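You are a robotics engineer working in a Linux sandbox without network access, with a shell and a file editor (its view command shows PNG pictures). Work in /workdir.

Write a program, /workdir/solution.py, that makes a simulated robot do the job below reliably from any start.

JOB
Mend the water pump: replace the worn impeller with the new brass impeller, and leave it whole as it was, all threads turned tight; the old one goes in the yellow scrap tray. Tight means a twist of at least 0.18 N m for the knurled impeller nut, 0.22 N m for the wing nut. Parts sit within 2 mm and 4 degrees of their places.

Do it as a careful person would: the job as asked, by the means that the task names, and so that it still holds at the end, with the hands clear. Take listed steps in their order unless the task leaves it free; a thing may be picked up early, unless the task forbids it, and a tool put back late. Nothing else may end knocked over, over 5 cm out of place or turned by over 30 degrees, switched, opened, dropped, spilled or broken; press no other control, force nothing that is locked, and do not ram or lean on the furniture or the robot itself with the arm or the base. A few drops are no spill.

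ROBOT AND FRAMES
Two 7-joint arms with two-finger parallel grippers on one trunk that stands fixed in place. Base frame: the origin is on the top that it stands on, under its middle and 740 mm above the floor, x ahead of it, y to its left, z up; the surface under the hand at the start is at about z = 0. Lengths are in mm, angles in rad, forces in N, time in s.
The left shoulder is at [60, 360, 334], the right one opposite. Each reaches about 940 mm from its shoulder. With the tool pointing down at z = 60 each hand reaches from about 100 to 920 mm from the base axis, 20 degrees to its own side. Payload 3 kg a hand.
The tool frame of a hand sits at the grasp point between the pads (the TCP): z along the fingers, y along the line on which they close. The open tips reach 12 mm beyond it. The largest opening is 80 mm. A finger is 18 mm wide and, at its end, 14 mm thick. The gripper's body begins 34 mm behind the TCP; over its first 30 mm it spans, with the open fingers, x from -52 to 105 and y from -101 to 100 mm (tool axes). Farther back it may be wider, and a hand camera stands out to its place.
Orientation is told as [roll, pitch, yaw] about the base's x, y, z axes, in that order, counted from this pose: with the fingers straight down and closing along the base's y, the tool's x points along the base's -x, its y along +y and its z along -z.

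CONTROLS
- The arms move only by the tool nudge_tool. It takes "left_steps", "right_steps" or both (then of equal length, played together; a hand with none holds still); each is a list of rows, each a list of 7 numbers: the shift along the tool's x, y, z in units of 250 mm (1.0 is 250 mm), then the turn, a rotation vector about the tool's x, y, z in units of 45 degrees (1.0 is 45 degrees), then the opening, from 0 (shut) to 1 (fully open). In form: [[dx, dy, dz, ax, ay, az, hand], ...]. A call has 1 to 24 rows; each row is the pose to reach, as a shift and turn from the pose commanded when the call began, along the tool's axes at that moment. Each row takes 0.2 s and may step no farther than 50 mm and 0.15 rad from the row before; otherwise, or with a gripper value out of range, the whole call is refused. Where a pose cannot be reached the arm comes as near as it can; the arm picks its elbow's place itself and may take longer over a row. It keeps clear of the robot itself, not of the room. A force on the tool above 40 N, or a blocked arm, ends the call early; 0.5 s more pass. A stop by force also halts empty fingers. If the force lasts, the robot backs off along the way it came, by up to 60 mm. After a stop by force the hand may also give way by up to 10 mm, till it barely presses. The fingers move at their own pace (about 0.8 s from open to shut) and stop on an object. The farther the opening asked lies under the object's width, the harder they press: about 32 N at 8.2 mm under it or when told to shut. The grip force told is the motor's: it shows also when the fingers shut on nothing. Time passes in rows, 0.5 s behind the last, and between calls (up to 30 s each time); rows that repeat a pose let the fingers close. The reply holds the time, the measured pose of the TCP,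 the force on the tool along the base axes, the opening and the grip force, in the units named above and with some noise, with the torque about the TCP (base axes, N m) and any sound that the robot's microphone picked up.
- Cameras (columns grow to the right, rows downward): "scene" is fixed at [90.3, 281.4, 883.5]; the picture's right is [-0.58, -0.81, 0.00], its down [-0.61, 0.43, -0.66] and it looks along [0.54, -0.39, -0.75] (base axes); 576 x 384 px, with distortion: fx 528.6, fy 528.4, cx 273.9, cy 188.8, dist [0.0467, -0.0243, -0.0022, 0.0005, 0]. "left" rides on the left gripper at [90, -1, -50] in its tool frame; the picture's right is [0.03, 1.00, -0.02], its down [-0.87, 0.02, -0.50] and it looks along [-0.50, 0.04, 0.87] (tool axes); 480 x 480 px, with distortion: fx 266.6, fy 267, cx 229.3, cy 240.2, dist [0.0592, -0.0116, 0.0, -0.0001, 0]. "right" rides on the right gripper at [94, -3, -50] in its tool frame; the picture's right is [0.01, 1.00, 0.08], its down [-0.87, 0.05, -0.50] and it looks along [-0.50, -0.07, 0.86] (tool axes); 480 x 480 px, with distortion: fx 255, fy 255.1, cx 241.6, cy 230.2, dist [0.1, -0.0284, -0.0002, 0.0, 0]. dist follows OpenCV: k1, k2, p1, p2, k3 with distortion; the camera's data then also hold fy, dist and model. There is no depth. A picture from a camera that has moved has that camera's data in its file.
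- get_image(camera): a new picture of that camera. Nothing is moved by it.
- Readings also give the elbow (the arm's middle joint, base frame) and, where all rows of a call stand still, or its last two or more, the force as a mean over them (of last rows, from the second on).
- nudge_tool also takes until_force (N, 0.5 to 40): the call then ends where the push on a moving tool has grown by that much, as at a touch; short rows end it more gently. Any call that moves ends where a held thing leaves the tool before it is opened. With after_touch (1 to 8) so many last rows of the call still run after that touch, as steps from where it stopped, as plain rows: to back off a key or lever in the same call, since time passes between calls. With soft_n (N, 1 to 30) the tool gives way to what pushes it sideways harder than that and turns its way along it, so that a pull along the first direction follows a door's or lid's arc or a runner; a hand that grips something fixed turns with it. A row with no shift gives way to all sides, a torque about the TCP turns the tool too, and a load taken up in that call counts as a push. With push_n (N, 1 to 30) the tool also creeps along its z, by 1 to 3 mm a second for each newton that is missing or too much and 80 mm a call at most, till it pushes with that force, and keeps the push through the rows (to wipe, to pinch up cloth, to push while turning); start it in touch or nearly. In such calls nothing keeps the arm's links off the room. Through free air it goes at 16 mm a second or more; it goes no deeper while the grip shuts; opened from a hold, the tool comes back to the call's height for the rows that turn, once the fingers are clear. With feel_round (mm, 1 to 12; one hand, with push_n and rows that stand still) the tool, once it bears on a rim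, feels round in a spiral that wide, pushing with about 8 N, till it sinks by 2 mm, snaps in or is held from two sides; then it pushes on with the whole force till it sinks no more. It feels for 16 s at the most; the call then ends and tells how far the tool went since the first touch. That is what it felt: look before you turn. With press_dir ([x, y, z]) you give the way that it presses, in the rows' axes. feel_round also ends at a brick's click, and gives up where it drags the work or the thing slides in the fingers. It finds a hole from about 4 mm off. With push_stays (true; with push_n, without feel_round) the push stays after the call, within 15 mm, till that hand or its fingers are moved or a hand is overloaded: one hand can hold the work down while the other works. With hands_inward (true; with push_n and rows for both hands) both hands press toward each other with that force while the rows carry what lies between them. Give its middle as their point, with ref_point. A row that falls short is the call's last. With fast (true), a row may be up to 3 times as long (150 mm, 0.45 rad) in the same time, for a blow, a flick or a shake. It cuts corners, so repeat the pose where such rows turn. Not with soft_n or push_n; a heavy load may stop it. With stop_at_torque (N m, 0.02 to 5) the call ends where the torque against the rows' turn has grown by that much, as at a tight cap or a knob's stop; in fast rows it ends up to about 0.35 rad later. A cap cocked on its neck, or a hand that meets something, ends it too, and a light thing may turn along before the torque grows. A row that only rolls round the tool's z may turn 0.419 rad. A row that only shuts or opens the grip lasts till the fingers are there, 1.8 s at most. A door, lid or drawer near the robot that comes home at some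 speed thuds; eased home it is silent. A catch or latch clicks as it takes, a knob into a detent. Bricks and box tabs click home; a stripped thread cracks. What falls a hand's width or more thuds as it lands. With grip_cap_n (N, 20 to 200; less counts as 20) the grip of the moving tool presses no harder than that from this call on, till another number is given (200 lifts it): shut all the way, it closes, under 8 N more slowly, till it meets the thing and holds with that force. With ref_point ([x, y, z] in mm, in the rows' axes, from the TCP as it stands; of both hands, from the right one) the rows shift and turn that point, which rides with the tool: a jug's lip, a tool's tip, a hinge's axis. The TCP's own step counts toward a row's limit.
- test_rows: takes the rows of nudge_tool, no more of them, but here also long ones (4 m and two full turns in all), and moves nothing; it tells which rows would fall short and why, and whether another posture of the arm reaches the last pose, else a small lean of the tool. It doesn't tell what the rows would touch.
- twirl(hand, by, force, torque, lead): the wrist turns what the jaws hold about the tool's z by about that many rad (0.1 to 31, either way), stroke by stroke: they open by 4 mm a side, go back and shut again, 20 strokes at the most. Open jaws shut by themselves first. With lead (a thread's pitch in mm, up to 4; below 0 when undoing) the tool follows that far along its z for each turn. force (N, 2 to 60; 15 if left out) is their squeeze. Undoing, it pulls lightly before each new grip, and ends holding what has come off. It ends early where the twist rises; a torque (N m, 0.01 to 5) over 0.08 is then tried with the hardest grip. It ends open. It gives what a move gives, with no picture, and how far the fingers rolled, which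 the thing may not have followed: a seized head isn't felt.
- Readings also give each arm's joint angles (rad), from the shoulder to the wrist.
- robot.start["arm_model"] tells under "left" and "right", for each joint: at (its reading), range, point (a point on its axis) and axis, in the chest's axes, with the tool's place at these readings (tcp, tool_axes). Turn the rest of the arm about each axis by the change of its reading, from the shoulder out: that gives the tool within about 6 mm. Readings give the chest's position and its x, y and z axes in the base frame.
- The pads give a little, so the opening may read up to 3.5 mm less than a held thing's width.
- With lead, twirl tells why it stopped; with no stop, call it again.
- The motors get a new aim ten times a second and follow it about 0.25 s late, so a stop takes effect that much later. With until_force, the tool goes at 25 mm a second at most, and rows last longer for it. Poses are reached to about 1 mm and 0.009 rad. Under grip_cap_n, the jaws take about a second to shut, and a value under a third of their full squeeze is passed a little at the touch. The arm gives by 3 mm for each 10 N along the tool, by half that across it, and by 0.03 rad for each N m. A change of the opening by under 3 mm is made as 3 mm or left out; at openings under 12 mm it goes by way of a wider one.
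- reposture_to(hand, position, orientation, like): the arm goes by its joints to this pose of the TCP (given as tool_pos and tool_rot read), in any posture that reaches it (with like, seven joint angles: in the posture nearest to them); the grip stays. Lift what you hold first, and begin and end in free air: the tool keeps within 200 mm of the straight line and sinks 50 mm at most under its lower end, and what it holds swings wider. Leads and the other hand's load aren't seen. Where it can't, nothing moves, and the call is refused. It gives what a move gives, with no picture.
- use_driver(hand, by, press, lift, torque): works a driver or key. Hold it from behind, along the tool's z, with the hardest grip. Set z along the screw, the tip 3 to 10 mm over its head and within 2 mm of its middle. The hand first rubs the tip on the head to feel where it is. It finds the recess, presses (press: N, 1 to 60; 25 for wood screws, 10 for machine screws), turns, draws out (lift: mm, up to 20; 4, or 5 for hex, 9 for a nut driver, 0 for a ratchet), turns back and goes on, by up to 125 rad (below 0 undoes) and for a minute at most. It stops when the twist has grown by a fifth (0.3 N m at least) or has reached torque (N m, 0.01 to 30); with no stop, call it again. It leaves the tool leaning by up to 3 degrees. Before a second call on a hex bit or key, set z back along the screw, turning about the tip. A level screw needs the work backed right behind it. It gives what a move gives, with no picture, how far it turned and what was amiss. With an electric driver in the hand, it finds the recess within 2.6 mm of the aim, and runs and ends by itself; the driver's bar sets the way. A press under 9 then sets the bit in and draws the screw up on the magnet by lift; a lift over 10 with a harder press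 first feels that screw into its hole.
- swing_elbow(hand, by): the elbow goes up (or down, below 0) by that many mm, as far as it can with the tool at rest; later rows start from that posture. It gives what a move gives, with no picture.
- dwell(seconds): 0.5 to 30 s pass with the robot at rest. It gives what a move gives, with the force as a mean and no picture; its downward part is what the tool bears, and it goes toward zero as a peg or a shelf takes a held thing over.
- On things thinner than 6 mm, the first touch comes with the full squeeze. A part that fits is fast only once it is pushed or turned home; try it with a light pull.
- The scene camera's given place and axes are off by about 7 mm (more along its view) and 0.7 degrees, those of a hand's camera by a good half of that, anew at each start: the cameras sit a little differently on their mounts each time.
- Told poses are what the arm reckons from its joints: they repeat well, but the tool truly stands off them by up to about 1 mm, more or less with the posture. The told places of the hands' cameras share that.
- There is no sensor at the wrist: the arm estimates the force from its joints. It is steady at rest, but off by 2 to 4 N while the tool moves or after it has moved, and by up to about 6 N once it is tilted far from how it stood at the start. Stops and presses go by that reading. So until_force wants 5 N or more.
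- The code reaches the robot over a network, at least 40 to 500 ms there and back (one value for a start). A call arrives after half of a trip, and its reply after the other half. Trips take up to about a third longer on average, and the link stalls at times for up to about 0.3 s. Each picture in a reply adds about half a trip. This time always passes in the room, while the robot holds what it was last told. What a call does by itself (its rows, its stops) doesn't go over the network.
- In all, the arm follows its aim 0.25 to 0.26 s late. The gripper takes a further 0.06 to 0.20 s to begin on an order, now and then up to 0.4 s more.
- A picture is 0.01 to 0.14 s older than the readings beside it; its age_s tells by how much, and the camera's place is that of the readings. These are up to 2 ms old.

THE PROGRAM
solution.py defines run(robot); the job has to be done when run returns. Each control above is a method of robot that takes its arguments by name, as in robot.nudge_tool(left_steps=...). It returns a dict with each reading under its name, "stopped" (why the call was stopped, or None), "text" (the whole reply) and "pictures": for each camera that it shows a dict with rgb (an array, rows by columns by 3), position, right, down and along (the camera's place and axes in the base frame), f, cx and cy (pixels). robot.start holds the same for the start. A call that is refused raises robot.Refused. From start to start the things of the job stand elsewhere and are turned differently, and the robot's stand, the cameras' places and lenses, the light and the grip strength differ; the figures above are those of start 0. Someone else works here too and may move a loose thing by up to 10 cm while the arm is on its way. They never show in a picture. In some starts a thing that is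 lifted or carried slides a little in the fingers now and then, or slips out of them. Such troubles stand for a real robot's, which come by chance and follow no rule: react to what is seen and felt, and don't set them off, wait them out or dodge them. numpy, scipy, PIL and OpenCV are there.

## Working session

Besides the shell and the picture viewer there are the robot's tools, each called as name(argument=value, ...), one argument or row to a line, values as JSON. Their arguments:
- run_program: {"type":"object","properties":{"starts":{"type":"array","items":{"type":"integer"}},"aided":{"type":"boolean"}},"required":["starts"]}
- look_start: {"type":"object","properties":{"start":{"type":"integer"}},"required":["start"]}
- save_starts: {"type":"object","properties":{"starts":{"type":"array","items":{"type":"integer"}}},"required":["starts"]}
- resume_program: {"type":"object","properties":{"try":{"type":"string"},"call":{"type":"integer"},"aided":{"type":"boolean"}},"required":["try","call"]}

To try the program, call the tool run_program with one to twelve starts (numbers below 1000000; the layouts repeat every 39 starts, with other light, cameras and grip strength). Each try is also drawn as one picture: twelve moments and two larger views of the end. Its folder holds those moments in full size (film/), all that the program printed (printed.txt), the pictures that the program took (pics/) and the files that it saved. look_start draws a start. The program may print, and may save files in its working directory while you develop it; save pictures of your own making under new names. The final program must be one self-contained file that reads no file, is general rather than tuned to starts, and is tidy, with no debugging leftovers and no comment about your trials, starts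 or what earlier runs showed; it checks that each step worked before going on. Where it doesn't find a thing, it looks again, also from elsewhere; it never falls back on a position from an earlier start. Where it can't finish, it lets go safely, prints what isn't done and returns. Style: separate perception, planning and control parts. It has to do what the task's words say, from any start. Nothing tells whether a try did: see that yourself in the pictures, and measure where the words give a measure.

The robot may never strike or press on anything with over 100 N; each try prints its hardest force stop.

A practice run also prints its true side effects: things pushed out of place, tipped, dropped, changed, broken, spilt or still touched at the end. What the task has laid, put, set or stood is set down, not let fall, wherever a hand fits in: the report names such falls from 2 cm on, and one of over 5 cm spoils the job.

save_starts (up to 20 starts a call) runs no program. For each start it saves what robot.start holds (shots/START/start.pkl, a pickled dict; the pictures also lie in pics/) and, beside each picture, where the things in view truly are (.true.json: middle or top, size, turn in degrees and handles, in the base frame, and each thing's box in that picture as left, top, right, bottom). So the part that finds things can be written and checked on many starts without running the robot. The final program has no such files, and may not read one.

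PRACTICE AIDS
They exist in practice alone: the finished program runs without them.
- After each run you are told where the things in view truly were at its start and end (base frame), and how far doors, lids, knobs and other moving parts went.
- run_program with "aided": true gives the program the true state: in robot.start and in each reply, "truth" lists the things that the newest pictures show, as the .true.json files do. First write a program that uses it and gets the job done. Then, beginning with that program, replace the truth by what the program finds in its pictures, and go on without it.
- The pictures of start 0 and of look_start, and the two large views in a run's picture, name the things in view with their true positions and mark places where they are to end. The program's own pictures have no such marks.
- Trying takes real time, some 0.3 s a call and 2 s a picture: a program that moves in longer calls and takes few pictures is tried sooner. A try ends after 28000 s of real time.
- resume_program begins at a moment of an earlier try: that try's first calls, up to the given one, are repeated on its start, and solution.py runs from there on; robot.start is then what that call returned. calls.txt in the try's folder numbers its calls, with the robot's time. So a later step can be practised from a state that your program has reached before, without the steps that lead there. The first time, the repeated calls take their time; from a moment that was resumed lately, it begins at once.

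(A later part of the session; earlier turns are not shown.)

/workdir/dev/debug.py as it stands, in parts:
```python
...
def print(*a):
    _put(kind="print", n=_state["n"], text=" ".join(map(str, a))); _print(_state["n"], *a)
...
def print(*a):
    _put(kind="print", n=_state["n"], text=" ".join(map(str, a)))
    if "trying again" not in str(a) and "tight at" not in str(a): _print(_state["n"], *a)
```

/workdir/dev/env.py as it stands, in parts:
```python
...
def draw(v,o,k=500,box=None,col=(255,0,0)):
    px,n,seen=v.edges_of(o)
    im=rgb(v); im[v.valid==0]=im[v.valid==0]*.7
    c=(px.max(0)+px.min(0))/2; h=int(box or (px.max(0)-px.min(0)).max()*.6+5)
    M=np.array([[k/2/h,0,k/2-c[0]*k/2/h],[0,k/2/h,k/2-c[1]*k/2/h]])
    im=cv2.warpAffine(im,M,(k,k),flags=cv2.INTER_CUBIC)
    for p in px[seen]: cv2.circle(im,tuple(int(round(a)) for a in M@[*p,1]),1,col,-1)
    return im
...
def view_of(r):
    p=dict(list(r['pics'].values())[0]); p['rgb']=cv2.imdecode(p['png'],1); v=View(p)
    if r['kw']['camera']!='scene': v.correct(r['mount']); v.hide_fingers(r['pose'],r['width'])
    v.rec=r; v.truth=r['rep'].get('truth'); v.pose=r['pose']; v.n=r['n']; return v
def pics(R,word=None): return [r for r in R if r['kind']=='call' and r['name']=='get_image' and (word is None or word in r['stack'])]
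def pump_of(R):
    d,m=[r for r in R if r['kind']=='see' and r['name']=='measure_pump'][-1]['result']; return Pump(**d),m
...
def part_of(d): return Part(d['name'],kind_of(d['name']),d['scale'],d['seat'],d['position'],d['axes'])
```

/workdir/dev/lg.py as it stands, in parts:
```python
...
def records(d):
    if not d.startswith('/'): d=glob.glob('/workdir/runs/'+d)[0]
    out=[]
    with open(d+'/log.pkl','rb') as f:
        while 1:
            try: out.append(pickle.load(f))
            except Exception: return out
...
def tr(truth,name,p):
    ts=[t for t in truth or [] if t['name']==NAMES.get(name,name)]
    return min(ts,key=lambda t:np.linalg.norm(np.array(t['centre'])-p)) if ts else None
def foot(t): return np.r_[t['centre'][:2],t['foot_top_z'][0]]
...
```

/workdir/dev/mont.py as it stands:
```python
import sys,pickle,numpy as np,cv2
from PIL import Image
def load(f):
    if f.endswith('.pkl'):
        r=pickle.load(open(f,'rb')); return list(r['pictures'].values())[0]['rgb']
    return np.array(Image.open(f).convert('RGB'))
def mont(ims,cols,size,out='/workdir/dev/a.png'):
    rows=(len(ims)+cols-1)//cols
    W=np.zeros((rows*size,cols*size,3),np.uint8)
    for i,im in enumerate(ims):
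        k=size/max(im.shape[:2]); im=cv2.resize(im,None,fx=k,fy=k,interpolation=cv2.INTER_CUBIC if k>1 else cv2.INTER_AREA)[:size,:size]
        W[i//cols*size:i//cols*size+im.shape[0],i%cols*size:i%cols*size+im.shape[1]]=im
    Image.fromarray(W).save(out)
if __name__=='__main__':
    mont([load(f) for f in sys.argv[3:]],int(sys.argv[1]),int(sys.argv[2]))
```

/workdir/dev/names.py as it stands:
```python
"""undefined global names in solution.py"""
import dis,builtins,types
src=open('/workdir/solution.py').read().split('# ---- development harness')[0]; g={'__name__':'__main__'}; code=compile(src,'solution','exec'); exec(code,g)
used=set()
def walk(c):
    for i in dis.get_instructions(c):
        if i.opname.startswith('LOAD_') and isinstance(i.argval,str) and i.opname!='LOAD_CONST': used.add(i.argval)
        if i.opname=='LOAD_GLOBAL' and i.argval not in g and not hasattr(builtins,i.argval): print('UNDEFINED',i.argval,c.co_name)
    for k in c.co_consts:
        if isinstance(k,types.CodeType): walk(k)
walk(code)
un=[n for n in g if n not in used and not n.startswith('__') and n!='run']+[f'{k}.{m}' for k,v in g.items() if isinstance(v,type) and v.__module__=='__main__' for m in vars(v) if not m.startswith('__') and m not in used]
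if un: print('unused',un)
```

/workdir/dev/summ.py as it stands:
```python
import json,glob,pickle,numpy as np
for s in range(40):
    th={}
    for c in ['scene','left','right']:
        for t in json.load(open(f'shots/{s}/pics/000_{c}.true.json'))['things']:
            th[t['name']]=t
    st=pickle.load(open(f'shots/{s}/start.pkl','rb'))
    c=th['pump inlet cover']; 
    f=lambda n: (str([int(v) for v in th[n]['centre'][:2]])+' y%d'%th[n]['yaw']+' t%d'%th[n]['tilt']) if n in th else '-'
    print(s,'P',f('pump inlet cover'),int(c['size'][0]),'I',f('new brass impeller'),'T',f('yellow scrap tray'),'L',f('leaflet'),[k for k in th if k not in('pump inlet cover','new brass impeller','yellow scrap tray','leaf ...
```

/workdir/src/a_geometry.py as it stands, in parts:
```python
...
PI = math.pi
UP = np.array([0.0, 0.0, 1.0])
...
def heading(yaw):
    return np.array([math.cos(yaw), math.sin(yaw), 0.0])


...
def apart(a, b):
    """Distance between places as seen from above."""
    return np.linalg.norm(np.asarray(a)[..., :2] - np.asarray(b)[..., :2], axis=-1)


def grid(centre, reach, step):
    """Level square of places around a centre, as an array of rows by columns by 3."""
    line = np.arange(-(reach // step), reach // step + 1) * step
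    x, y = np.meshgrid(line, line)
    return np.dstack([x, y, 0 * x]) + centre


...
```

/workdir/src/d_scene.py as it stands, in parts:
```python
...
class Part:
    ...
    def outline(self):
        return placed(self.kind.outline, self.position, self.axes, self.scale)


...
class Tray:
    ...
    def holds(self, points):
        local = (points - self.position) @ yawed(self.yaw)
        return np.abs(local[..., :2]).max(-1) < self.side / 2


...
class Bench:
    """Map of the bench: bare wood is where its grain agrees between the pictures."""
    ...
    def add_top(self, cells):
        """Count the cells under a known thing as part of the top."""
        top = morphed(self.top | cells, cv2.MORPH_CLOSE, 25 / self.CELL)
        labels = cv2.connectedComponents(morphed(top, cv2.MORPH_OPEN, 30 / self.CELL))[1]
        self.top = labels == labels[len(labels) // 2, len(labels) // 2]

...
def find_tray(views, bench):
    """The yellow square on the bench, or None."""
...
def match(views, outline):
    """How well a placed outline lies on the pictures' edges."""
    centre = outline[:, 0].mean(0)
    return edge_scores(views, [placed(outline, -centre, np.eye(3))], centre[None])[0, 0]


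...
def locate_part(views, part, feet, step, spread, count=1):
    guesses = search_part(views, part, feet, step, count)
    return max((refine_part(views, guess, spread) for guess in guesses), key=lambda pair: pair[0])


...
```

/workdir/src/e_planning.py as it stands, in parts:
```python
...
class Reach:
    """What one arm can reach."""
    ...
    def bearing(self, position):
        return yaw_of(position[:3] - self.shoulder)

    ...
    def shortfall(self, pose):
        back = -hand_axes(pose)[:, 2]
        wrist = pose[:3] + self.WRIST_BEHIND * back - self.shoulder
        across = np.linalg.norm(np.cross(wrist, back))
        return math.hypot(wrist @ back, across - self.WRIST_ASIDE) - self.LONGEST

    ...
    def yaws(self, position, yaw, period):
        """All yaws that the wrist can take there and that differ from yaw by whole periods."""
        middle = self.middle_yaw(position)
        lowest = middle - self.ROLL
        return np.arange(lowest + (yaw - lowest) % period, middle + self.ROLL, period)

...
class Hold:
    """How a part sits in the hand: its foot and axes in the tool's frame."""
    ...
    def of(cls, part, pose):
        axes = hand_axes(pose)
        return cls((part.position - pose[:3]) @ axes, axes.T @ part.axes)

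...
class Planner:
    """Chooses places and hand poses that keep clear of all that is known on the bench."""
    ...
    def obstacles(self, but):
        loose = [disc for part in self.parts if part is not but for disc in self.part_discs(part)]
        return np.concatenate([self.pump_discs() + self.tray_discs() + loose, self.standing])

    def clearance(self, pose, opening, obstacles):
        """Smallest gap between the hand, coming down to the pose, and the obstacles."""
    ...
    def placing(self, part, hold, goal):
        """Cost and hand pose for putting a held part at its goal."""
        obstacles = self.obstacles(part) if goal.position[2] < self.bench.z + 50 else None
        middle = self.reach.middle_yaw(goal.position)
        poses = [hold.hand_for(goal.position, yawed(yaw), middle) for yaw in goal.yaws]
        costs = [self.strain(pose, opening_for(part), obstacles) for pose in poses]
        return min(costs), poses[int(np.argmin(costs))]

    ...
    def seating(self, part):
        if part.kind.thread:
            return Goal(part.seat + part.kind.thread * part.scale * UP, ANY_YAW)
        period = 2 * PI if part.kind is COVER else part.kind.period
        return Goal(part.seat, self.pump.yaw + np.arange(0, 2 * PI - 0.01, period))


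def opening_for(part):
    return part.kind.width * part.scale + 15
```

```bash
cd /workdir; cat src/g_job.py; cat dev/debug.py dev/build.sh dev/env.py dev/ed.py
```

```text
# --------------------------------------------------------------------------------------
# Control: turning the nuts
# --------------------------------------------------------------------------------------

UNDO, DO_UP = 1, -1


class WingNutDriver:
    """Turns a wing nut with the half open fingers as a fork, half a turn at each stroke."""
    PLAY = 0.73
    STROKE = PI + 0.4
    NEEDED, AIMED = 0.22, 0.45

    def __init__(self, arm, nut):
        self.arm, self.nut = arm, nut
        self.driving, self.free = 20 * nut.scale, 20 * nut.scale + 10
        self.middle = arm.reach.middle_yaw(nut.seat)
        seated = upright_pose(nut.seat + (nut.kind.height * nut.scale + 4.5) * UP, self.middle)
        self.seated = changed(arm.reach.leaned(changed(seated, rise=20)), rise=-20)

    def spin(self, way, turns, level):
        """Turn the nut; True if it was stopped by a rising twist, with the fork still on it."""
        arm, nut = self.arm, self.nut
        first, last = self.middle - way * self.STROKE / 2, self.middle + way * self.STROKE / 2
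        yaw = first + way * ((way * (nut.yaw - first) + 0.35) % PI - 0.35)
        highest = max(nut.rise, (nut.kind.thread + 0.5) * nut.scale)
        rise, strokes = nut.rise, math.ceil(2 * turns) + 1
        arm.opening = self.driving
        arm.travel(changed(self.seated, rise + 18, yaw=yaw), level)
        arm.settle(changed(self.seated, rise, yaw=yaw))
        for left in reversed(range(strokes)):
            if way == UNDO and not left:
                last = arm.reach.bearing(nut.seat) + self.PLAY
            share = max(0, abs(last - arm.aim[5]) - 0.4) / (2 * PI)
            rise = np.clip(rise + way * share * nut.kind.pitch * nut.scale, 0, highest)
            if not arm.go(changed(self.seated, rise, yaw=last), stop_at_torque=0.3 if way == DO_UP else 2):
                return True
            eased = last - way * 0.14
            path = [changed(self.seated, rise, yaw=eased), changed(self.seated, rise + 11, yaw=eased)]
            if left:
                path += [changed(self.seated, rise + 11, yaw=first), changed(self.seated, rise, yaw=first)]
            if not arm.go(*path, until_force=14):
                break
        return False


class KnurledNutDriver:
    """Turns the knurled nut by gripping it, stroke by stroke."""
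    STROKE = 4.5
    NEEDED, AIMED = 0.18, 0.24

    def __init__(self, arm, nut):
        self.arm, self.nut = arm, nut
        self.driving, self.free = 0.0, nut.kind.width * nut.scale + 10
        self.middle = arm.reach.middle_yaw(nut.seat)
        self.seated = upright_pose(nut.seat + (nut.kind.tips * nut.scale + TIP_LENGTH) * UP, self.middle)

    def spin(self, way, turns, level):
        """Turn the nut; True if it was stopped by a rising twist, with the fingers still on it."""
        arm, nut = self.arm, self.nut
        first, last = self.middle - way * self.STROKE / 2, self.middle + way * self.STROKE / 2
        highest = max(nut.rise, nut.kind.thread * nut.scale)
        rise, share = nut.rise, self.STROKE / (2 * PI)
        arm.opening = self.free
        arm.travel(changed(self.seated, rise + 22, yaw=first), level)
        arm.settle(changed(self.seated, rise, yaw=first))
        for left in reversed(range(math.ceil(turns / share))):
            rise = np.clip(rise + way * share * nut.kind.pitch * nut.scale, 0, highest)
            arm.grip(self.driving)
            if arm.width < 0.8 * nut.kind.width * nut.scale:
                raise Setback(f"the fingers missed the {nut.name}")
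            if not arm.go(changed(self.seated, rise, yaw=last), stop_at_torque=0.5 if way == DO_UP else 2):
                return True
            arm.grip(self.free)
            if left:
                arm.insist(changed(self.seated, rise, yaw=first))
        return True


# --------------------------------------------------------------------------------------
# Control: the job
# --------------------------------------------------------------------------------------

SEEN = 0.25


class Repair:
    def __init__(self, robot):
        self.robot = robot
        self.arms = [Arm(robot, side) for side in ("left", "right")]
        self.arm = self.plan = self.held = self.hold = None
        self.level = 380.0

    def use_arm_for(self, position):
        arm, other = sorted(self.arms, key=lambda arm: apart(arm.reach.shoulder, position))
        if arm is not self.arm:
            other.fold_away()
        self.arm = arm
        arm.opening = WIDEST

    def look(self, target, height, roll, slant=0.5, tilt=0.0):
        reach = self.arm.reach
        self.arm.travel(reach.viewpoint(target, height, reach.middle_yaw(target) + roll, slant, tilt),
                        self.level)
        return self.arm.look()

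    def find_pump(self):
        views = [View(picture) for picture in self.robot.start["pictures"].values()]
        tried = []
        while len(tried) < 8:
            spot = next(spot for spot in pump_candidates(views, 30)
                        if all(apart(spot, other) > 50 for other in tried))
            tried.append(spot)
            self.use_arm_for(spot)
            for roll in (-self.arm.reach.roll_middle, self.arm.reach.roll_middle):
                views.append(self.look(spot + PUMP_TOP * UP, 240, roll, 0.35))
                pump = sight_pump(views[-1], spot)
                if pump:
                    return pump
            views.append(View(self.robot.get_image(camera="scene")["pictures"]["scene"]))
        raise GiveUp("the pump was not found")

    def survey(self):
        """Measure the pump and the hand's camera, map the bench and find the loose things."""
        pump = self.find_pump()
        self.use_arm_for(max((pump.at(x, 0, 0) for x in (-STUD_OFFSET, STUD_OFFSET)), key=np.linalg.norm))
        arm = self.arm
        way = np.sign(arm.reach.roll_middle)
        self.level = 330.0
        middle = pump.position - 150 * heading(yaw_of(pump.position))
        views = [self.look(middle, 380 + 35 * (k % 2), way * roll, 0.52 - 0.45 * (k % 2), 0.45 * (k % 2))
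                 for k, roll in enumerate(np.linspace(-2.2, 2.2, 6))]
        pump, arm.mount = measure_pump(views, pump, arm.mount)
        self.level = pump.at(0, 0, PUMP_TOP)[2] + 40
        close = [self.look(pump.at(0, 0, PUMP_TOP), height, way * roll, slant)
                 for roll, height, slant in ((2.2, 120, 0.55), (0.75, 95, 0.7), (-0.75, 120, 0.55), (-2.2, 95, 0.7))]
        pump, arm.mount = measure_pump(views + close, pump, arm.mount)
        bench = Bench(views + close, pump)

        def part(name, kind, x=0.0):
            seat = pump.at(x, 0, kind.seat)
            return Part(name, kind, pump.scale, seat, seat, yawed(pump.yaw))

        self.wing_nuts = [part("first wing nut", WING_NUT, -STUD_OFFSET),
                          part("second wing nut", WING_NUT, STUD_OFFSET)]
        self.cover, self.nut = part("cover", COVER), part("knurled nut", KNURLED_NUT)
        self.worn, self.new = part("worn impeller", IMPELLER), part("brass impeller", IMPELLER)
        tray = find_tray(views, bench)
        score, self.new = locate_part(views[1::2], self.new, bench.covered, 3, (3, 3, 1), 4)
        bench.add_top(tray.holds(bench.places) | (apart(bench.places, self.new.position) < 50))
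        parts = [*self.wing_nuts, self.cover, self.nut, self.worn, self.new]
        self.plan = Planner(arm.reach, pump, bench, tray, parts)

    def see_on_pump(self, part):
        """Look at the part's seat from two sides; True if it is there."""
        roll = math.copysign(1.3, self.arm.aim[5] - self.arm.reach.middle_yaw(part.seat))
        height = self.level + CAMERA_BEHIND - part.seat[2]
        views = [self.look(part.seat, height, roll * side, math.atan2(CAMERA_AHEAD, height)) for side in (1, -1)]
        return self.believe(part, *locate_on_seat(views, part))

    @staticmethod
    def believe(part, score, seen):
        if score > SEEN:
            part.position, part.axes = seen.position, seen.axes
        return score > SEEN

    def reach_to(self, pose, hang=TIP_LENGTH):
        """Bring the hand to a pose, passing over everything unless it is nearly there."""
        arm = self.arm
        nearby = apart(arm.aim, pose) < 20 and abs(arm.aim[5] - pose[5]) < 0.15
        level = arm.aim[2] if nearby else self.level + max(0, hang - 25)
        near_pump = apart(pose, self.plan.pump.position) < 170
        arm.travel(arm.reach.leaned(pose), level, np.inf if near_pump else self.plan.bench.z + 75 + hang)

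    def see_on_bench(self, part, goal):
        """Look closely from where the hand would take the part; True if it is there."""
        arm = self.arm
        beside = np.linalg.norm(arm.aim[:3] - part.position) < 80
        pose = arm.aim if beside else self.plan.grasp(part, goal)
        arm.opening = opening_for(part)
        self.reach_to(changed(pose, z=part.position[2] + part.kind.height + part.kind.radius / 2 + 42))
        arm.grip(WIDEST)
        centre = np.array([*part.position[:2], self.plan.bench.z])
        return self.believe(part, *locate_on_bench([arm.look()], part, centre, 14, self.plan.tray))

    def find(self, part, goal_for):
        for attempt in range(4):
            if self.see_on_pump(part) if part.on_pump else self.see_on_bench(part, goal_for(part)):
                return
            centre = np.array([*part.position[:2], self.plan.bench.z])
            self.arm.opening = WIDEST
            views = [self.look(centre, self.level + CAMERA_BEHIND, roll + 0.4 * attempt, 0.3) for roll in (-2, 0.5)]
            self.believe(part, *locate_on_bench(views, part, centre, 140, self.plan.tray))
        raise GiveUp(f"the {part.name} was not found")

    def driver(self, nut):
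        return (WingNutDriver if nut.kind is WING_NUT else KnurledNutDriver)(self.arm, nut)

    def unscrew(self, nut):
        driver = self.driver(nut)
        turns = max(0.0, nut.kind.thread - nut.rise / nut.scale) / nut.kind.pitch + 1
        driver.spin(UNDO, turns, self.level)
        self.arm.grip(driver.free)

    def screw_down(self, nut):
        """Turn a nut down its thread; return the twist that it took at the end."""
        arm, driver, twist = self.arm, self.driver(nut), 0.0
        if driver.spin(DO_UP, max(nut.rise, 0) / (nut.kind.pitch * nut.scale) + 0.7, self.level):
            for more in (0.15, 0.33, 0.1, 0.2):
                arm.grip(driver.driving)
                arm.go(changed(arm.aim, yaw=arm.aim[5] - more), swing=0.05)
                twist = max(twist, arm.unload_twist(driver.free))
                if twist >= driver.AIMED:
                    break
        return twist

    def take(self, part, goal_for):
        """Free a part from its thread if need be, grip it and lift it."""
        arm = self.arm
        if part.on_pump and part.kind.thread:
            self.unscrew(part)
            self.find(part, goal_for)
        grasp = self.plan.grasp(part, goal_for(part))
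        arm.opening = opening_for(part)
        self.reach_to(changed(grasp, rise=(part.kind.height - part.kind.tips) * part.scale + 8))
        arm.settle(grasp)
        arm.grip(0)
        if abs(arm.width - part.kind.width * part.scale) > 3.5:
            raise Setback("the fingers missed it")
        hold = Hold.of(part, arm.pose)
        hold.position[1] = 0
        if not arm.go(changed(grasp, rise=8), stride=1.6, until_force=14):
            arm.go(grasp)
            raise Setback("it does not come away")
        self.held, self.hold = part, hold
        if part.on_pump:
            arm.insist(changed(grasp, rise=20 if part.kind.thread else 48), stride=5, until_force=14)

    def check_hold(self):
        """See how the part sits in the fingers now."""
        pose = self.arm.pose
        score, seen = locate_in_hand(self.arm.look(), self.hold.part_at(self.held, pose))
        if score > SEEN:
            self.hold = Hold.of(seen, pose)

    def carry(self, part, goal, clear):
        """Bring the held part to a height over its goal; return the hand's pose at the goal."""
        cost, pose = self.plan.placing(part, self.hold, goal)
        if cost >= 1000:
            raise Setback("the hand cannot put it there")
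        self.reach_to(changed(pose, rise=clear + 14), self.hold.position[2])
        self.check_hold()
        there = self.hold.part_at(part, pose)
        yaw = there.yaw if goal.yaws is ANY_YAW else min(goal.yaws, key=lambda yaw: abs(wrap(yaw - there.yaw)))
        pose = self.hold.hand_for(goal.position, yawed(yaw), pose[5])
        self.arm.settle(changed(pose, rise=clear))
        return pose

    def height_over(self, goal):
        self.check_hold()
        return self.hold.part_at(self.held, self.arm.pose).position[2] - goal.position[2]

    def release(self):
        part = self.held
        there = self.hold.part_at(part, self.arm.pose)
        part.position, part.axes = there.position, yawed(there.yaw)
        self.arm.grip(opening_for(part) - 4)
        self.held = self.hold = None
        self.arm.go(changed(self.arm.aim, rise=25), stride=7)

    def set_down(self, part, goal):
        pose = self.carry(part, goal, 5)
        if self.arm.lower(pose) > 4 and self.height_over(goal) > 4:
            raise Setback("something lies under it")
        self.release()

    def put_on(self, part, goal):
        arm, kind = self.arm, part.kind
        depth = (kind.entry - kind.seat - kind.thread) * part.scale
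        slack = min(0.45 * depth, 3.5)
        pose = self.carry(part, goal, depth + 3)
        if arm.lower(pose) > slack:
            arm.feel_in()
            if self.height_over(goal) > slack:
                raise Setback("it does not go on")
        self.release()

    def transfer(self, part, goal_for, put, arrived):
        """Take a part and put it at its goal, till it is seen to have arrived."""
        upset = False
        for _ in range(14):
            try:
                if upset:
                    self.recover()
                    upset = False
                if not self.held:
                    self.find(part, goal_for)
                    if arrived(part):
                        return
                    self.take(part, goal_for)
                put(part, goal_for(part))
            except Setback as setback:
                print(f"{part.name}: {setback}; trying again")
                upset = True
        raise GiveUp(f"the {part.name} could not be put in its place")

    def recover(self):
        arm, part = self.arm, self.held
        if part:
            arm.grip(0)
            if arm.width < 0.6 * part.kind.width * part.scale:
                there = self.hold.part_at(part, arm.pose)
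                over_seat = apart(there.position, part.seat) < 10
                part.position = part.seat if over_seat else np.array([*there.position[:2], self.plan.bench.z])
                part.axes = yawed(there.yaw)
                self.held = self.hold = None
        if not self.held:
            arm.grip(max(arm.opening, arm.width + 12))
        arm.go(arm.reach.leaned(changed(arm.aim, z=max(arm.aim[2], self.level))), stride=15)

    def park(self, part):
        self.transfer(part, self.plan.parking, self.set_down, lambda part: not part.on_pump)

    def scrap(self, part):
        def put_in_tray(part, _goal):
            plan.tray = find_tray([self.look(plan.tray.position, self.level + 70, 0, 0.3)], plan.bench) or plan.tray
            self.set_down(part, plan.scrapping(part))

        plan = self.plan
        self.transfer(part, plan.scrapping, put_in_tray, lambda part: plan.tray.holds(part.position))

    def fit(self, part):
        def arrived(part):
            return part.on_pump and part.rise < (part.kind.thread + 2) * part.scale

        twist = 0.0
        for _ in range(7):
            self.transfer(part, self.plan.seating, self.put_on, arrived)
            if not part.kind.thread:
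                return
            if part.rise < 1.2 and twist >= self.driver(part).NEEDED:
                print(f"{part.name}: tight at {twist:.2f} N m")
                return
            twist = self.screw_down(part)
        raise GiveUp(f"the {part.name} does not come tight")

    def run(self):
        self.survey()
        for part in (*self.wing_nuts, self.cover, self.nut):
            self.park(part)
        self.scrap(self.worn)
        for part in (self.new, self.nut, self.cover, *self.wing_nuts):
            self.fit(part)
        self.look(self.plan.tray.position, 420, 0)


def run(robot):
    try:
        Repair(robot).run()
        print("done")
    except GiveUp as reason:
        print(f"not done: {reason}")


# ---- development harness ----
import pickle as _pk, sys as _sys, time as _time, traceback as _tb
_log = open("log.pkl", "wb")
_state = {"n": 0, "job": None}
def _put(**k):
    _pk.dump(k, _log); _log.flush()
def _stack():
    f = _sys._getframe(2); out = []
    while f:
        if f.f_globals is globals() and not f.f_code.co_name.startswith(("<", "_")): out.append(f.f_code.co_name)
        f = f.f_back
    return [n for n in out[::-1] if n not in ("run", "play", "go", "insist", "transfer")]
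class _Proxy:
    def __init__(s, r): s._r = r; s.start = r.start; s.Refused = r.Refused
    def __getattr__(s, name):
        def _call(**kw):
            rep = getattr(s._r, name)(**kw); _state["n"] += 1; j = _state["job"]
            slim = {k: v for k, v in rep.items() if k != "pictures"}
            pics = {c: {k: v for k, v in p.items() if k != "rgb"} for c, p in (rep.get("pictures") or {}).items()}
            for c, p in (rep.get("pictures") or {}).items(): pics[c]["png"] = cv2.imencode(".png", np.asarray(p["rgb"], np.uint8))[1]
            arm = j and j.arm
            _put(kind="call", n=_state["n"], name=name, kw=kw, rep=slim, pics=pics, stack=_stack(), cpu=_time.process_time(),
                 side=arm and arm.side, pose=arm and arm.pose, width=arm and arm.width, mount=arm and arm.mount,
                 held=j and j.held and j.held.name, hold=j and j.hold and (j.hold.position.copy(), j.hold.axes.copy()))
            return rep
        return _call
def _wrap(name):
    f = globals()[name]
    def _g(*a, **k):
        r = f(*a, **k)
        def flat(x):
            if isinstance(x, Part): return dict(name=x.name, position=x.position, axes=x.axes, seat=x.seat, scale=x.scale)
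            if isinstance(x, (Pump, Tray, Hold)): return dict(vars(x))
            if isinstance(x, (tuple, list)): return [flat(y) for y in x]
            return x if isinstance(x, (float, int, np.ndarray, np.floating, str, type(None))) else None
        _put(kind="see", n=_state["n"], name=name, result=flat(r), args=flat(a), stack=_stack())
        return r
    globals()[name] = _g
for _n in ("sight_pump", "measure_pump", "find_tray", "locate_part", "locate_in_hand", "locate_loose"):
    if _n in globals(): _wrap(_n)
_init = Repair.__init__
def _init2(s, r): _init(s, r); _state["job"] = s
Repair.__init__ = _init2
_print = print
def print(*a):
    _put(kind="print", n=_state["n"], text=" ".join(map(str, a))); _print(_state["n"], *a)
_run = run
def run(robot):
    _put(kind="start", rep={k: v for k, v in robot.start.items() if k != "pictures"})
    try: _run(_Proxy(robot))
    except Exception as e: print("CRASH", repr(e)[:200], [f"{f.name}:{f.lineno}" for f in _tb.extract_tb(e.__traceback__)[-4:]])
    j = _state["job"]
    if j and j.plan: _put(kind="bench", top=np.packbits(j.plan.bench.top), shape=j.plan.bench.top.shape, wood=j.plan.bench.wood, standing=j.plan.standing)
def print(*a):
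    _put(kind="print", n=_state["n"], text=" ".join(map(str, a)))
    if "trying again" not in str(a) and "tight at" not in str(a): _print(_state["n"], *a)
#!/bin/bash
cd /workdir
if [ "$1" = final ]; then cat src/*.py > solution.py; else cat src/*.py dev/debug.py $1 > solution.py; fi
python3 -m py_compile solution.py && wc -l solution.py
python3 dev/names.py
import sys,glob,pickle,time
sys.path.insert(0,'/workdir/dev')
from mont import mont
for f in sorted(glob.glob('/workdir/src/*.py')): exec(compile(open(f).read(),f,'exec'),globals())
np.set_printoptions(suppress=True,precision=2,linewidth=220)
def load(f,mount=None):
    r=pickle.load(open(f,'rb')); v=View(list(r['pictures'].values())[0]); v.truth=r.get('truth'); v.tool=r.get('tool'); v.rec=r
    if v.tool: v.pose=hand_pose(v.tool[0],v.tool[1],0); v.hide_fingers(v.pose,v.tool[2])
    if mount is None: mount=r.get('mount')
    if mount is not None: v.correct(mount)
    return v
def rgb(v): return (np.exp(v.tone)-25).round().clip(0,255).astype(np.uint8)
def draw(v,o,k=500,box=None,col=(255,0,0)):
    px,n,seen=v.edges_of(o)
    im=rgb(v); im[v.valid==0]=im[v.valid==0]*.7
    c=(px.max(0)+px.min(0))/2; h=int(box or (px.max(0)-px.min(0)).max()*.6+5)
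    M=np.array([[k/2/h,0,k/2-c[0]*k/2/h],[0,k/2/h,k/2-c[1]*k/2/h]])
    im=cv2.warpAffine(im,M,(k,k),flags=cv2.INTER_CUBIC)
    for p in px[seen]: cv2.circle(im,tuple(int(round(a)) for a in M@[*p,1]),1,col,-1)
    return im
def TT(v,n,near=None):
    ts=[t for t in v.truth if n in t['name']]
    if not ts: return None
    near=v.tool[0] if near is None else near
    return min(ts,key=lambda t:np.linalg.norm(np.array(t['centre'])-near))
from lg import records,tr,foot
np.set_printoptions(suppress=True,precision=2,linewidth=220)
def view_of(r):
    p=dict(list(r['pics'].values())[0]); p['rgb']=cv2.imdecode(p['png'],1); v=View(p)
    if r['kw']['camera']!='scene': v.correct(r['mount']); v.hide_fingers(r['pose'],r['width'])
    v.rec=r; v.truth=r['rep'].get('truth'); v.pose=r['pose']; v.n=r['n']; return v
def pics(R,word=None): return [r for r in R if r['kind']=='call' and r['name']=='get_image' and (word is None or word in r['stack'])]
def pump_of(R):
    d,m=[r for r in R if r['kind']=='see' and r['name']=='measure_pump'][-1]['result']; return Pump(**d),m
def kind_of(name): return WING_NUT if 'wing' in name else KNURLED_NUT if 'knurled' in name else COVER if 'cover' in name else IMPELLER
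def part_of(d): return Part(d['name'],kind_of(d['name']),d['scale'],d['seat'],d['position'],d['axes'])
def sub(f,a,b,c=1):
    f='/workdir/src/'+f+'.py'; s=open(f).read(); assert a in s,(f,a); open(f,'w').write(s.replace(a,b,c))
def between(f,a,b,new):
    f='/workdir/src/'+f+'.py'; s=open(f).read(); i=s.index(a); j=s.index(b,i+1) if b else len(s); open(f,'w').write(s[:i]+new+s[j:])
```

```bash
cd /workdir; python3 dev/summ.py | cut -c1-200; cat dev/t_bench.py; cat dev/lg.py; ls runs | tail -20; ls runs/020_start12
```

```text
0 P [705, -5] y-170 t0 156 I [545, 60] y98 t0 T [431, -86] y-154 t0 L [700, -284] y-169 t0 []
1 P [704, -174] y-178 t0 178 I [357, -73] y-156 t0 T [432, -258] y167 t0 L [704, -451] y-176 t0 []
2 P [722, -37] y-172 t0 155 I [663, 116] y20 t0 T - L [856, -308] y-175 t0 []
3 P [719, -71] y-168 t0 163 I [769, 87] y-75 t0 T [434, -82] y149 t0 L [798, -276] y-174 t0 []
4 P [685, -92] y-171 t0 174 I [359, -50] y-98 t0 T - L - []
5 P [757, 337] y-145 t0 174 I [562, 323] y83 t0 T [574, 99] y-127 t0 L - []
6 P [705, -71] y-173 t0 178 I [457, 12] y57 t0 T - L - []
7 P [714, 52] y-166 t0 175 I [473, 116] y-10 t0 T - L [816, -214] y-170 t0 []
8 P [739, -4] y-170 t0 170 I [471, 48] y-100 t0 T [552, -94] y-176 t0 L - []
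9 P [706, -111] y-177 t0 171 I [453, -13] y-28 t0 T [383, -200] y-176 t0 L [779, -361] y-174 t0 []
10 P [712, 17] y-167 t0 157 I [507, 29] y72 t0 T - L - []
11 P [712, -21] y-167 t0 179 I [569, -4] y179 t0 T - L [761, -296] y-168 t0 []
12 P [615, -292] y172 t0 162 I [420, -165] y85 t0 T [320, -337] y-178 t0 L [569, -562] y175 t0 []
13 P [681, -153] y-178 t0 177 I [661, 7] y-18 t0 T [398, -169] y-165 t0 L [606, -432] y-179 t0 []
14 P [614, -257] y178 t0 176 I [513, -112] y175 t0 T - L [663, -516] y-180 t0 []
15 P [617, -107] y-179 t0 176 I [471, 21] y-13 t0 T - L [665, -373] y-173 t0 []
16 P [607, -156] y176 t0 172 I [449, -65] y99 t0 T - L [549, -431] y176 t0 []
17 P [763, 354] y-145 t0 161 I [520, 326] y-15 t0 T - L - []
18 P [646, -198] y178 t0 153 I [554, -81] y93 t0 T [367, -218] y173 t0 L [551, -475] y178 t0 []
19 P [644, -238] y176 t0 159 I [507, -145] y-12 t0 T - L - []
20 P [617, -260] y179 t0 153 I [463, -134] y53 t0 T - L [527, -540] y177 t0 []
21 P [677, -209] y178 t0 166 I [648, -46] y137 t0 T - L [561, -420] y177 t0 []
22 P [720, -116] y-178 t0 156 I [569, -40] y95 t0 T [456, -325] y174 t0 L - []
23 P [768, 231] y-150 t0 159 I [577, 289] y83 t0 T - L - []
24 P [649, -245] y179 t0 167 I [512, -145] y16 t0 T - L [633, -514] y178 t0 []
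25 P [738, -57] y-166 t0 172 I [632, 55] y-35 t0 T [447, -146] y-142 t0 L [785, -339] y-169 t0 []
26 P [732, -46] y-173 t0 178 I [489, 51] y-109 t0 T - L [734, -324] y-173 t0 []
27 P [754, 374] y-144 t0 157 I [565, 377] y121 t0 T - L - []
28 P [746, 279] y-148 t0 164 I [464, 222] y110 t0 T - L - []
29 P [648, -254] y176 t0 178 I [344, -108] y149 t0 T [363, -287] y-178 t0 L [676, -520] y172 t0 []
30 P [768, 289] y-149 t0 165 I [553, 308] y-23 t0 T [531, 109] y-157 t0 L - []
31 P [712, -7] y-168 t0 172 I [509, 81] y108 t0 T [449, -174] y164 t0 L [822, -190] y-161 t0 []
32 P [183, 42] y-97 t0 159 I [13, -146] y-71 t0 T [242, -232] y-83 t0 L [448, 88] y-96 t0 []
33 P [624, -244] y176 t0 160 I [555, -108] y144 t0 T [413, -267] y29 t0 L [544, -525] y175 t0 []
34 P [725, -21] y-171 t0 180 I [521, 56] y-33 t0 T - L [815, -252] y-173 t0 []
35 P [643, -222] y-177 t0 166 I [341, -84] y-5 t0 T [432, -234] y-167 t0 L [615, -504] y-176 t0 []
36 P [662, -223] y177 t0 172 I [403, -75] y-6 t0 T [352, -297] y146 t0 L [670, -486] y178 t0 []
37 P [621, -195] y-178 t0 170 I [441, -98] y10 t0 T [377, -335] y-157 t0 L - []
38 P [643, -246] y175 t0 166 I [388, -126] y-49 t0 T [336, -287] y173 t0 L [698, -473] y162 t0 []
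39 P [705, -5] y-170 t0 156 I [545, 60] y98 t0 T - L [700, -284] y-169 t0 []
from env import *
ims=[]
for d in sum([sorted(glob.glob('/workdir/runs/'+a)) for a in sys.argv[1:]],[]):
    R=records(d); pump,m=pump_of(R)
    V=[]
    for r in pics(R,'survey')[-10:]: r['mount']=m; V.append(view_of(r))
    b=Bench(V,pump); tray=find_tray(V[:6],b); T={x['name']:x for v in V for x in v.truth}
    b.add_top(tray.holds(b.places)|(apart(b.places,T['new brass impeller']['centre'])<50))
    im=np.nanmedian([np.where(v.shows(b.places)[...,None],sampled(rgb(v).astype(np.float32),v.project(b.places)),np.nan) for v in V],0)
    im=np.nan_to_num(im).astype(np.uint8)
    cv2.drawContours(im,cv2.findContours(b.top.astype(np.uint8),cv2.RETR_LIST,1)[0],-1,(0,255,0),1)
    px=lambda p:tuple(int(a) for a in (np.array(p)[:2]-b.places[0,0,:2])/b.CELL)
    for s in b.standing_things(): cv2.circle(im,px(s),1,(255,0,int(min(255,max(0,s[3])))),-1)
    cv2.putText(im,d[-7:],(5,20),0,.6,(255,255,255),1)
    ims.append(im[60:400,20:360])
mont(ims,4,390)
"""python3 dev/lg.py RUNDIR [from to] : compact call log"""
import sys,pickle,glob,numpy as np
from scipy.spatial.transform import Rotation
np.set_printoptions(suppress=True,precision=1,linewidth=250)
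def records(d):
    if not d.startswith('/'): d=glob.glob('/workdir/runs/'+d)[0]
    out=[]
    with open(d+'/log.pkl','rb') as f:
        while 1:
            try: out.append(pickle.load(f))
            except Exception: return out
NAMES={'first wing nut':'wing nut','second wing nut':'wing nut','cover':'pump inlet cover','knurled nut':'knurled impeller nut','worn impeller':'worn impeller','brass impeller':'new brass impeller'}
def tr(truth,name,p):
    ts=[t for t in truth or [] if t['name']==NAMES.get(name,name)]
    return min(ts,key=lambda t:np.linalg.norm(np.array(t['centre'])-p)) if ts else None
def foot(t): return np.r_[t['centre'][:2],t['foot_top_z'][0]]
def extra(rep): return [x[:150] for x in rep.get('text','').split('\n') if x and not x.startswith(('left_','right_','chest','time_s','stops so far')) and 'joints allow' not in x]
def lines(R):
    truth=None
    for r in R:
        if r['kind']=='call':
            rep=r['rep']; truth=rep.get('truth',truth); s=r['side']
            if r['name']=='get_image': yield r['n'],'pic',f"{r['n']} PIC {'/'.join(r['stack'])}"; continue
            if s is None: continue
            p=np.array(rep[s+'_tool_pos']); h=''
            if r['held']:
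                t=tr(truth,r['held'],p)
                if t: h=f"HELD {(t['centre']-p)@Rotation.from_euler('xyz',rep[s+'_tool_rot']).as_matrix()@np.diag([-1,1,-1.])} tilt {t['tilt']}"
            elif 'spin' in r['stack'] or 'screw_tight' in r['stack']:
                ts=[t for t in truth or [] if 'nut' in t['name']]
                if ts: t=min(ts,key=lambda t:np.linalg.norm(np.array(t['centre'])-p)); h=f"nut {t['centre']} y{t['yaw']} t{t['tilt']}"
            yield r['n'],('stop' if extra(rep) else 'call'),f"{r['n']} t{rep['time_s']:.0f} {'/'.join(r['stack'][-3:])} {p} {' '.join('%.3f'%a for a in rep[s+'_tool_rot'])} F{np.array(rep[s+'_force']).round()} Mz{rep[s+'_moment'][2]} w{rep[s+'_width']} g{rep[s+'_finger_force']:.0f} {h} {' | '.join(x.replace('the force on the tool changed by as much as was asked','TOUCH').split('; the commanded')[0] for x in extra(rep))}"
        elif r['kind']=='print': yield r['n'],'print',f"{r['n']} PRINT {r['text']}"
        elif r['kind']=='see':
            res=r['result']
            if r['name'].startswith('locate') and res and res[1]:
                sc,p=res; t=tr(truth,p['name'],p['position']); per=60 if 'impeller' in p['name'] else 180
                e=f"err {p['position']-foot(t)} dyaw {(np.degrees(np.arctan2(p['axes'][1,0],p['axes'][0,0]))-t['yaw']+per/2)%per-per/2:.1f} tilt {np.degrees(np.arccos(min(1,p['axes'][2,2]))):.0f}/{t['tilt']}" if t else ''
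                yield r['n'],'see',f"{r['n']} SEE {r['stack'][-1]} {p['name']} {sc:.2f} {p['position']} rise {(p['position']-p['seat'])[2]:.1f} {e}"
            else: yield r['n'],'see',f"{r['n']} SEE {r['name']} {res}"
if __name__=='__main__':
    a=sys.argv; R=records(a[1])
    if len(a)>3:
        for n,k,l in lines(R):
            if int(a[2])<=n<=int(a[3]): print(l)
    else:
        for n,k,l in lines(R):
            if k in (a[2].split(',') if len(a)>2 else ('see','print','stop')): print(l)
015_start6
015_start8
016_start0
016_start1
016_start8
017_start1
018_start0
018_start1
018_start5
018_start8
019_start0
019_start12
019_start17
019_start2
019_start8
019_start9
020_start12
020_start17
020_start2
020_start8
calls.txt
film
film.png
log.pkl
pics
printed.txt
solution.py
```

View /workdir/start0/pics/000_scene.png

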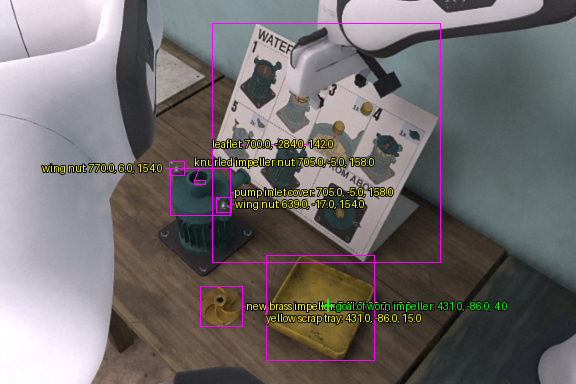

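```bash
cd /workdir/dev; python3 t_bench.py '018_start[015]' '019_start9' '020*' 2>&1 | grep -v -i warn | tail -3; python3 lg.py 020_start2 print; python3 lg.py 020_start2 see | tail -8
```

```text
  im=np.nanmedian([np.where(v.shows(b.places)[...,None],sampled(rgb(v).astype(np.float32),v.project(b.places)),np.nan) for v in V],0)
302 PRINT brass impeller: the hand cannot get at the brass impeller; trying again
304 PRINT brass impeller: the hand cannot get at the brass impeller; trying again
306 PRINT brass impeller: the hand cannot get at the brass impeller; trying again
308 PRINT brass impeller: the hand cannot get at the brass impeller; trying again
310 PRINT brass impeller: the hand cannot get at the brass impeller; trying again
312 PRINT brass impeller: the hand cannot get at the brass impeller; trying again
314 PRINT brass impeller: the hand cannot get at the brass impeller; trying again
316 PRINT brass impeller: the hand cannot get at the brass impeller; trying again
318 PRINT brass impeller: the hand cannot get at the brass impeller; trying again
320 PRINT brass impeller: the hand cannot get at the brass impeller; trying again
322 PRINT brass impeller: the hand cannot get at the brass impeller; trying again
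324 PRINT brass impeller: the hand cannot get at the brass impeller; trying again
326 PRINT brass impeller: the hand cannot get at the brass impeller; trying again
328 PRINT brass impeller: the hand cannot get at the brass impeller; trying again
328 PRINT not done: the brass impeller could not be put in its place
262 SEE locate_in_hand knurled nut 0.60 [401.8  72.4   7.8] rise -128.5 err [-0.2 -0.6 -1.2] dyaw -25.9 tilt 0/0
262 SEE check_hold knurled nut 0.60 [401.8  72.4   7.8] rise -128.5 err [-0.2 -0.6 -1.2] dyaw -25.9 tilt 0/0
272 SEE locate_on_bench knurled nut 0.71 [402.  72. -11.] rise -147.3 err [-0. -1. -1.] dyaw -25.9 tilt 0/0
277 SEE locate_on_seat worn impeller 0.60 [721.8 -38.1 111. ] rise 1.2 err [-0.2 -1.1 -1. ] dyaw 3.8 tilt 0/0
288 SEE find_tray {'position': array([ 436.5, -226.8,  -11. ]), 'yaw': np.float64(0.5768422830122184), 'side': np.float64(142.72855428941605)}
292 SEE locate_in_hand worn impeller 0.59 [ 436.4 -226.6   11.3] rise -98.5 err [-0.6 -0.6 -0.7] dyaw -4.7 tilt 0/0
292 SEE check_hold worn impeller 0.59 [ 436.4 -226.6   11.3] rise -98.5 err [-0.6 -0.6 -0.7] dyaw -4.7 tilt 0/0
302 SEE locate_on_bench worn impeller 0.68 [ 436.5 -226.2   -6.8] rise -116.6 err [-0.5 -0.2 -0.8] dyaw 3.4 tilt 0/0
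```

View /workdir/dev/a.png

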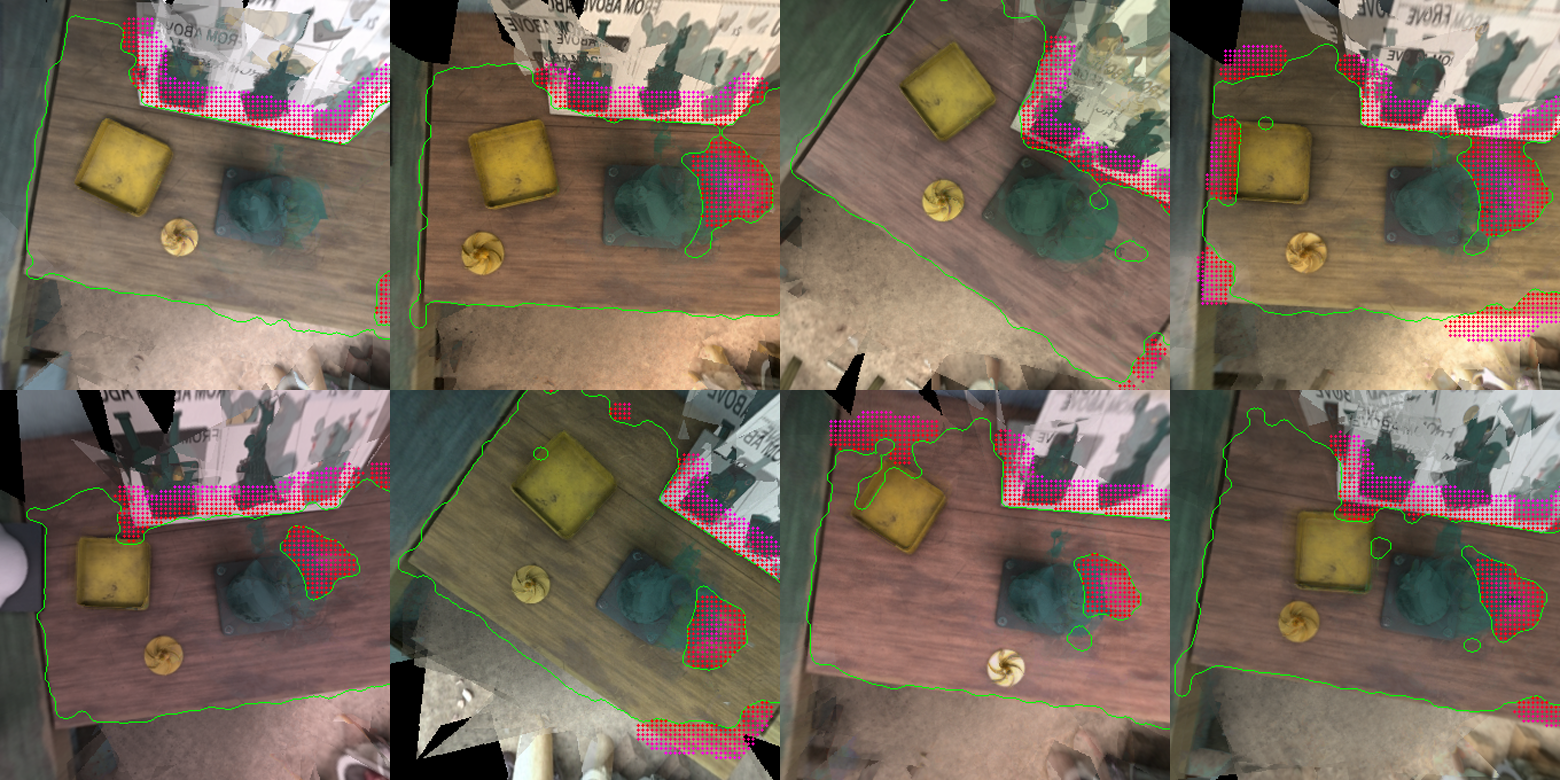

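```bash
cd /workdir/dev; cat >> env.py <<'EOF'
def start_of(R): return [r for r in R if r['kind']=='start'][0]['rep']
def survey_views(R):
    pump,m=pump_of(R); V=[]
    for r in pics(R,'survey')[-10:]: r['mount']=m; V.append(view_of(r))
    return V
def planner_of(R,n=10**9):
    pump,m=pump_of(R); V=survey_views(R); b=Bench(V,pump); tray=find_tray(V[:6],b); P={}
    for r in R:
        if r['kind']=='see' and r['n']<=n and r['name']=='locate_part' and r['result'][0]>.25 and 'check_hold' not in r['stack']: P[r['result'][1]['name']]=part_of(r['result'][1])
    b.add_top(tray.holds(b.places)|(apart(b.places,P['brass impeller'].position)<50))
    return Planner(Reach(start_of(R),V[0].rec['side']),pump,b,tray,list(P.values())),P
EOF
cat > t3.py <<'EOF'
from env import *
R=records('020_start2'); pl,P=planner_of(R); p=P['brass impeller']
for k,q in P.items(): print(k,q.position)
ob=pl.obstacles(p); g=pl.seating(p)
for yaw in pl.reach.yaws(p.position,p.yaw,PI/6):
    row=[]
    for pitch in np.arange(-8,9,2)*.04:
        pose=np.array([*p.position+(p.kind.tips*p.scale+12+6*abs(pitch))*UP,*pitch*heading(yaw-PI/2)[:2],yaw])
        row.append('%4.0f/%3.0f/%4.0f'%(pl.reach.shortfall(pose),pl.clearance(pose,opening_for(p),ob),pl.placing(p,Hold.of(p,pose),g)[0]))
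    print('%.2f'%(yaw-pl.reach.bearing(p.position)),*row)
EOF
python3 t3.py
```

```text
brass impeller [ 741.88 -268.25  -10.89]
first wing nut [ 572.18 -157.31  -10.96]
second wing nut [391.86 -87.42 -10.97]
cover [521.57 -17.9  -10.96]
knurled nut [402.    72.01 -10.98]
worn impeller [ 436.46 -226.18   -6.83]
-1.37  -86/-23/  19  -91/-24/  15  -96/-24/  10  -99/-24/   5 -103/-22/   0 -105/-21/   5 -108/-19/  10 -109/-16/  15 -110/-14/  19
-0.84  -58/-24/  19  -70/-22/  14  -81/-24/  10  -92/-27/   5 -103/-28/   0 -112/-25/   5 -121/-23/  10 -129/-24/  14 -136/-26/  19
-0.32  -40/-25/  19  -57/-24/  15  -73/-26/  10  -88/-25/   5 -103/-23/   0 -116/-23/   5 -129/-24/  10 -141/-24/  15 -151/-23/  19
0.20  -38/-25/  19  -55/-26/  14  -72/-27/  10  -88/-26/   5 -103/-24/   0 -117/-24/   5 -130/-24/  10 -142/-24/  14 -153/-23/  19
0.73  -53/-24/  19  -66/-22/  15  -79/-26/  10  -91/-28/   5 -103/-27/   0 -113/-30/   5 -124/-30/  10 -133/-29/  15 -141/-28/  19
1.25  -79/-24/  19  -86/-25/  14  -92/-26/  10  -98/-25/   5 -103/-26/   0 -107/-28/   5 -111/-28/  10 -114/-27/  14 -117/-27/  19
1.77 -110/-19/  19 -109/-23/  15 -108/-27/  10 -105/-29/   5 -103/-27/   0  -99/-27/   5  -96/-29/  10  -91/-29/  15  -86/-29/  19
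2.30 -136/-26/  19 -129/-24/  14 -121/-26/  10 -112/-25/   5 -103/-28/   0  -92/-30/   5  -81/-30/  10  -70/-29/  14  -58/-28/  19
2.82 -151/-23/  19 -141/-25/  15 -129/-27/  10 -116/-26/   5 -103/-26/   0  -88/-28/   5  -73/-28/  10  -57/-28/  15  -40/-27/  19
```

```bash
cd /workdir/dev; python3 lg.py 020_start2 see | head -6; cat > t3.py <<'EOF'
from env import *
R=records('020_start2'); pl,P=planner_of(R); p=P['brass impeller']; V=survey_views(R)
t=tr(V[1].truth,'brass impeller',p.position); print(t, apart(pl.bench.covered,t['centre']).min(), len(pl.bench.covered))
s,q=locate_part(V[1:6:2],p,grid(foot(t)-UP,6,3).reshape(-1,3),3,(3,3,1),1); print(s,q.position)
print([round(match([v],q.outline()),2) for v in V],[round(match([v],p.outline()),2) for v in V])
mont([draw(v,x.outline(),250) for x in (q,p) for v in V[:6]],6,250)
EOF
python3 t3.py
```

```text
4 SEE sight_pump {'position': array([717. , -43.1,   0.4]), 'yaw': np.float64(0.12), 'scale': np.float64(0.9738065223687186)}
16 SEE measure_pump [{'position': array([722.3, -37.9, -10.6]), 'yaw': np.float64(0.13685716412110233), 'scale': np.float64(0.9888648516038654)}, array([ 2.7,  1.1,  7.3, -0. ,  0. ,  0. ])]
24 SEE measure_pump [{'position': array([721.6, -37.8, -11. ]), 'yaw': np.float64(0.13889235358173027), 'scale': np.float64(0.9867311376594858)}, array([ 2.1,  1.1,  9. , -0. , -0. ,  0. ])]
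24 SEE find_tray {'position': array([ 436.4, -228.2,  -11. ]), 'yaw': np.float64(0.5775328348844663), 'side': np.float64(142.22943522433673)}
24 SEE survey brass impeller 0.27 [ 741.9 -268.3  -10.9] rise -120.7 err [  78.9 -384.3   -0.9] dyaw -0.7 tilt 0/0
28 SEE locate_on_seat first wing nut 0.55 [656.1 -46.9 134.4] rise 2.1 err [ 0.1 -0.9 -1.6] dyaw -0.1 tilt 0/0
{'name': 'new brass impeller', 'centre': [663.0, 116.0, 3.0], 'size': [80.0, 80.0, 26.0], 'yaw': 20.0, 'tilt': 0, 'foot_top_z': [-10.0, 16.0]} 8.70590176415257 7896
0.6325231650020813 [662.58 115.04 -10.81]
[np.float64(0.59), np.float64(0.61), np.float64(0.54), np.float64(0.62), np.float64(0.55), np.float64(0.67), np.float64(0.7), np.float64(0.02), np.float64(0.71), np.float64(0.0)] [np.float64(0.01), np.float64(0.36), np.float64(0.05), np.float64(0.24), np.float64(0.16), np.float64(0.25), np.float64(0.02), np.float64(0.0), np.float64(0.26), np.float64(0.12)]
```

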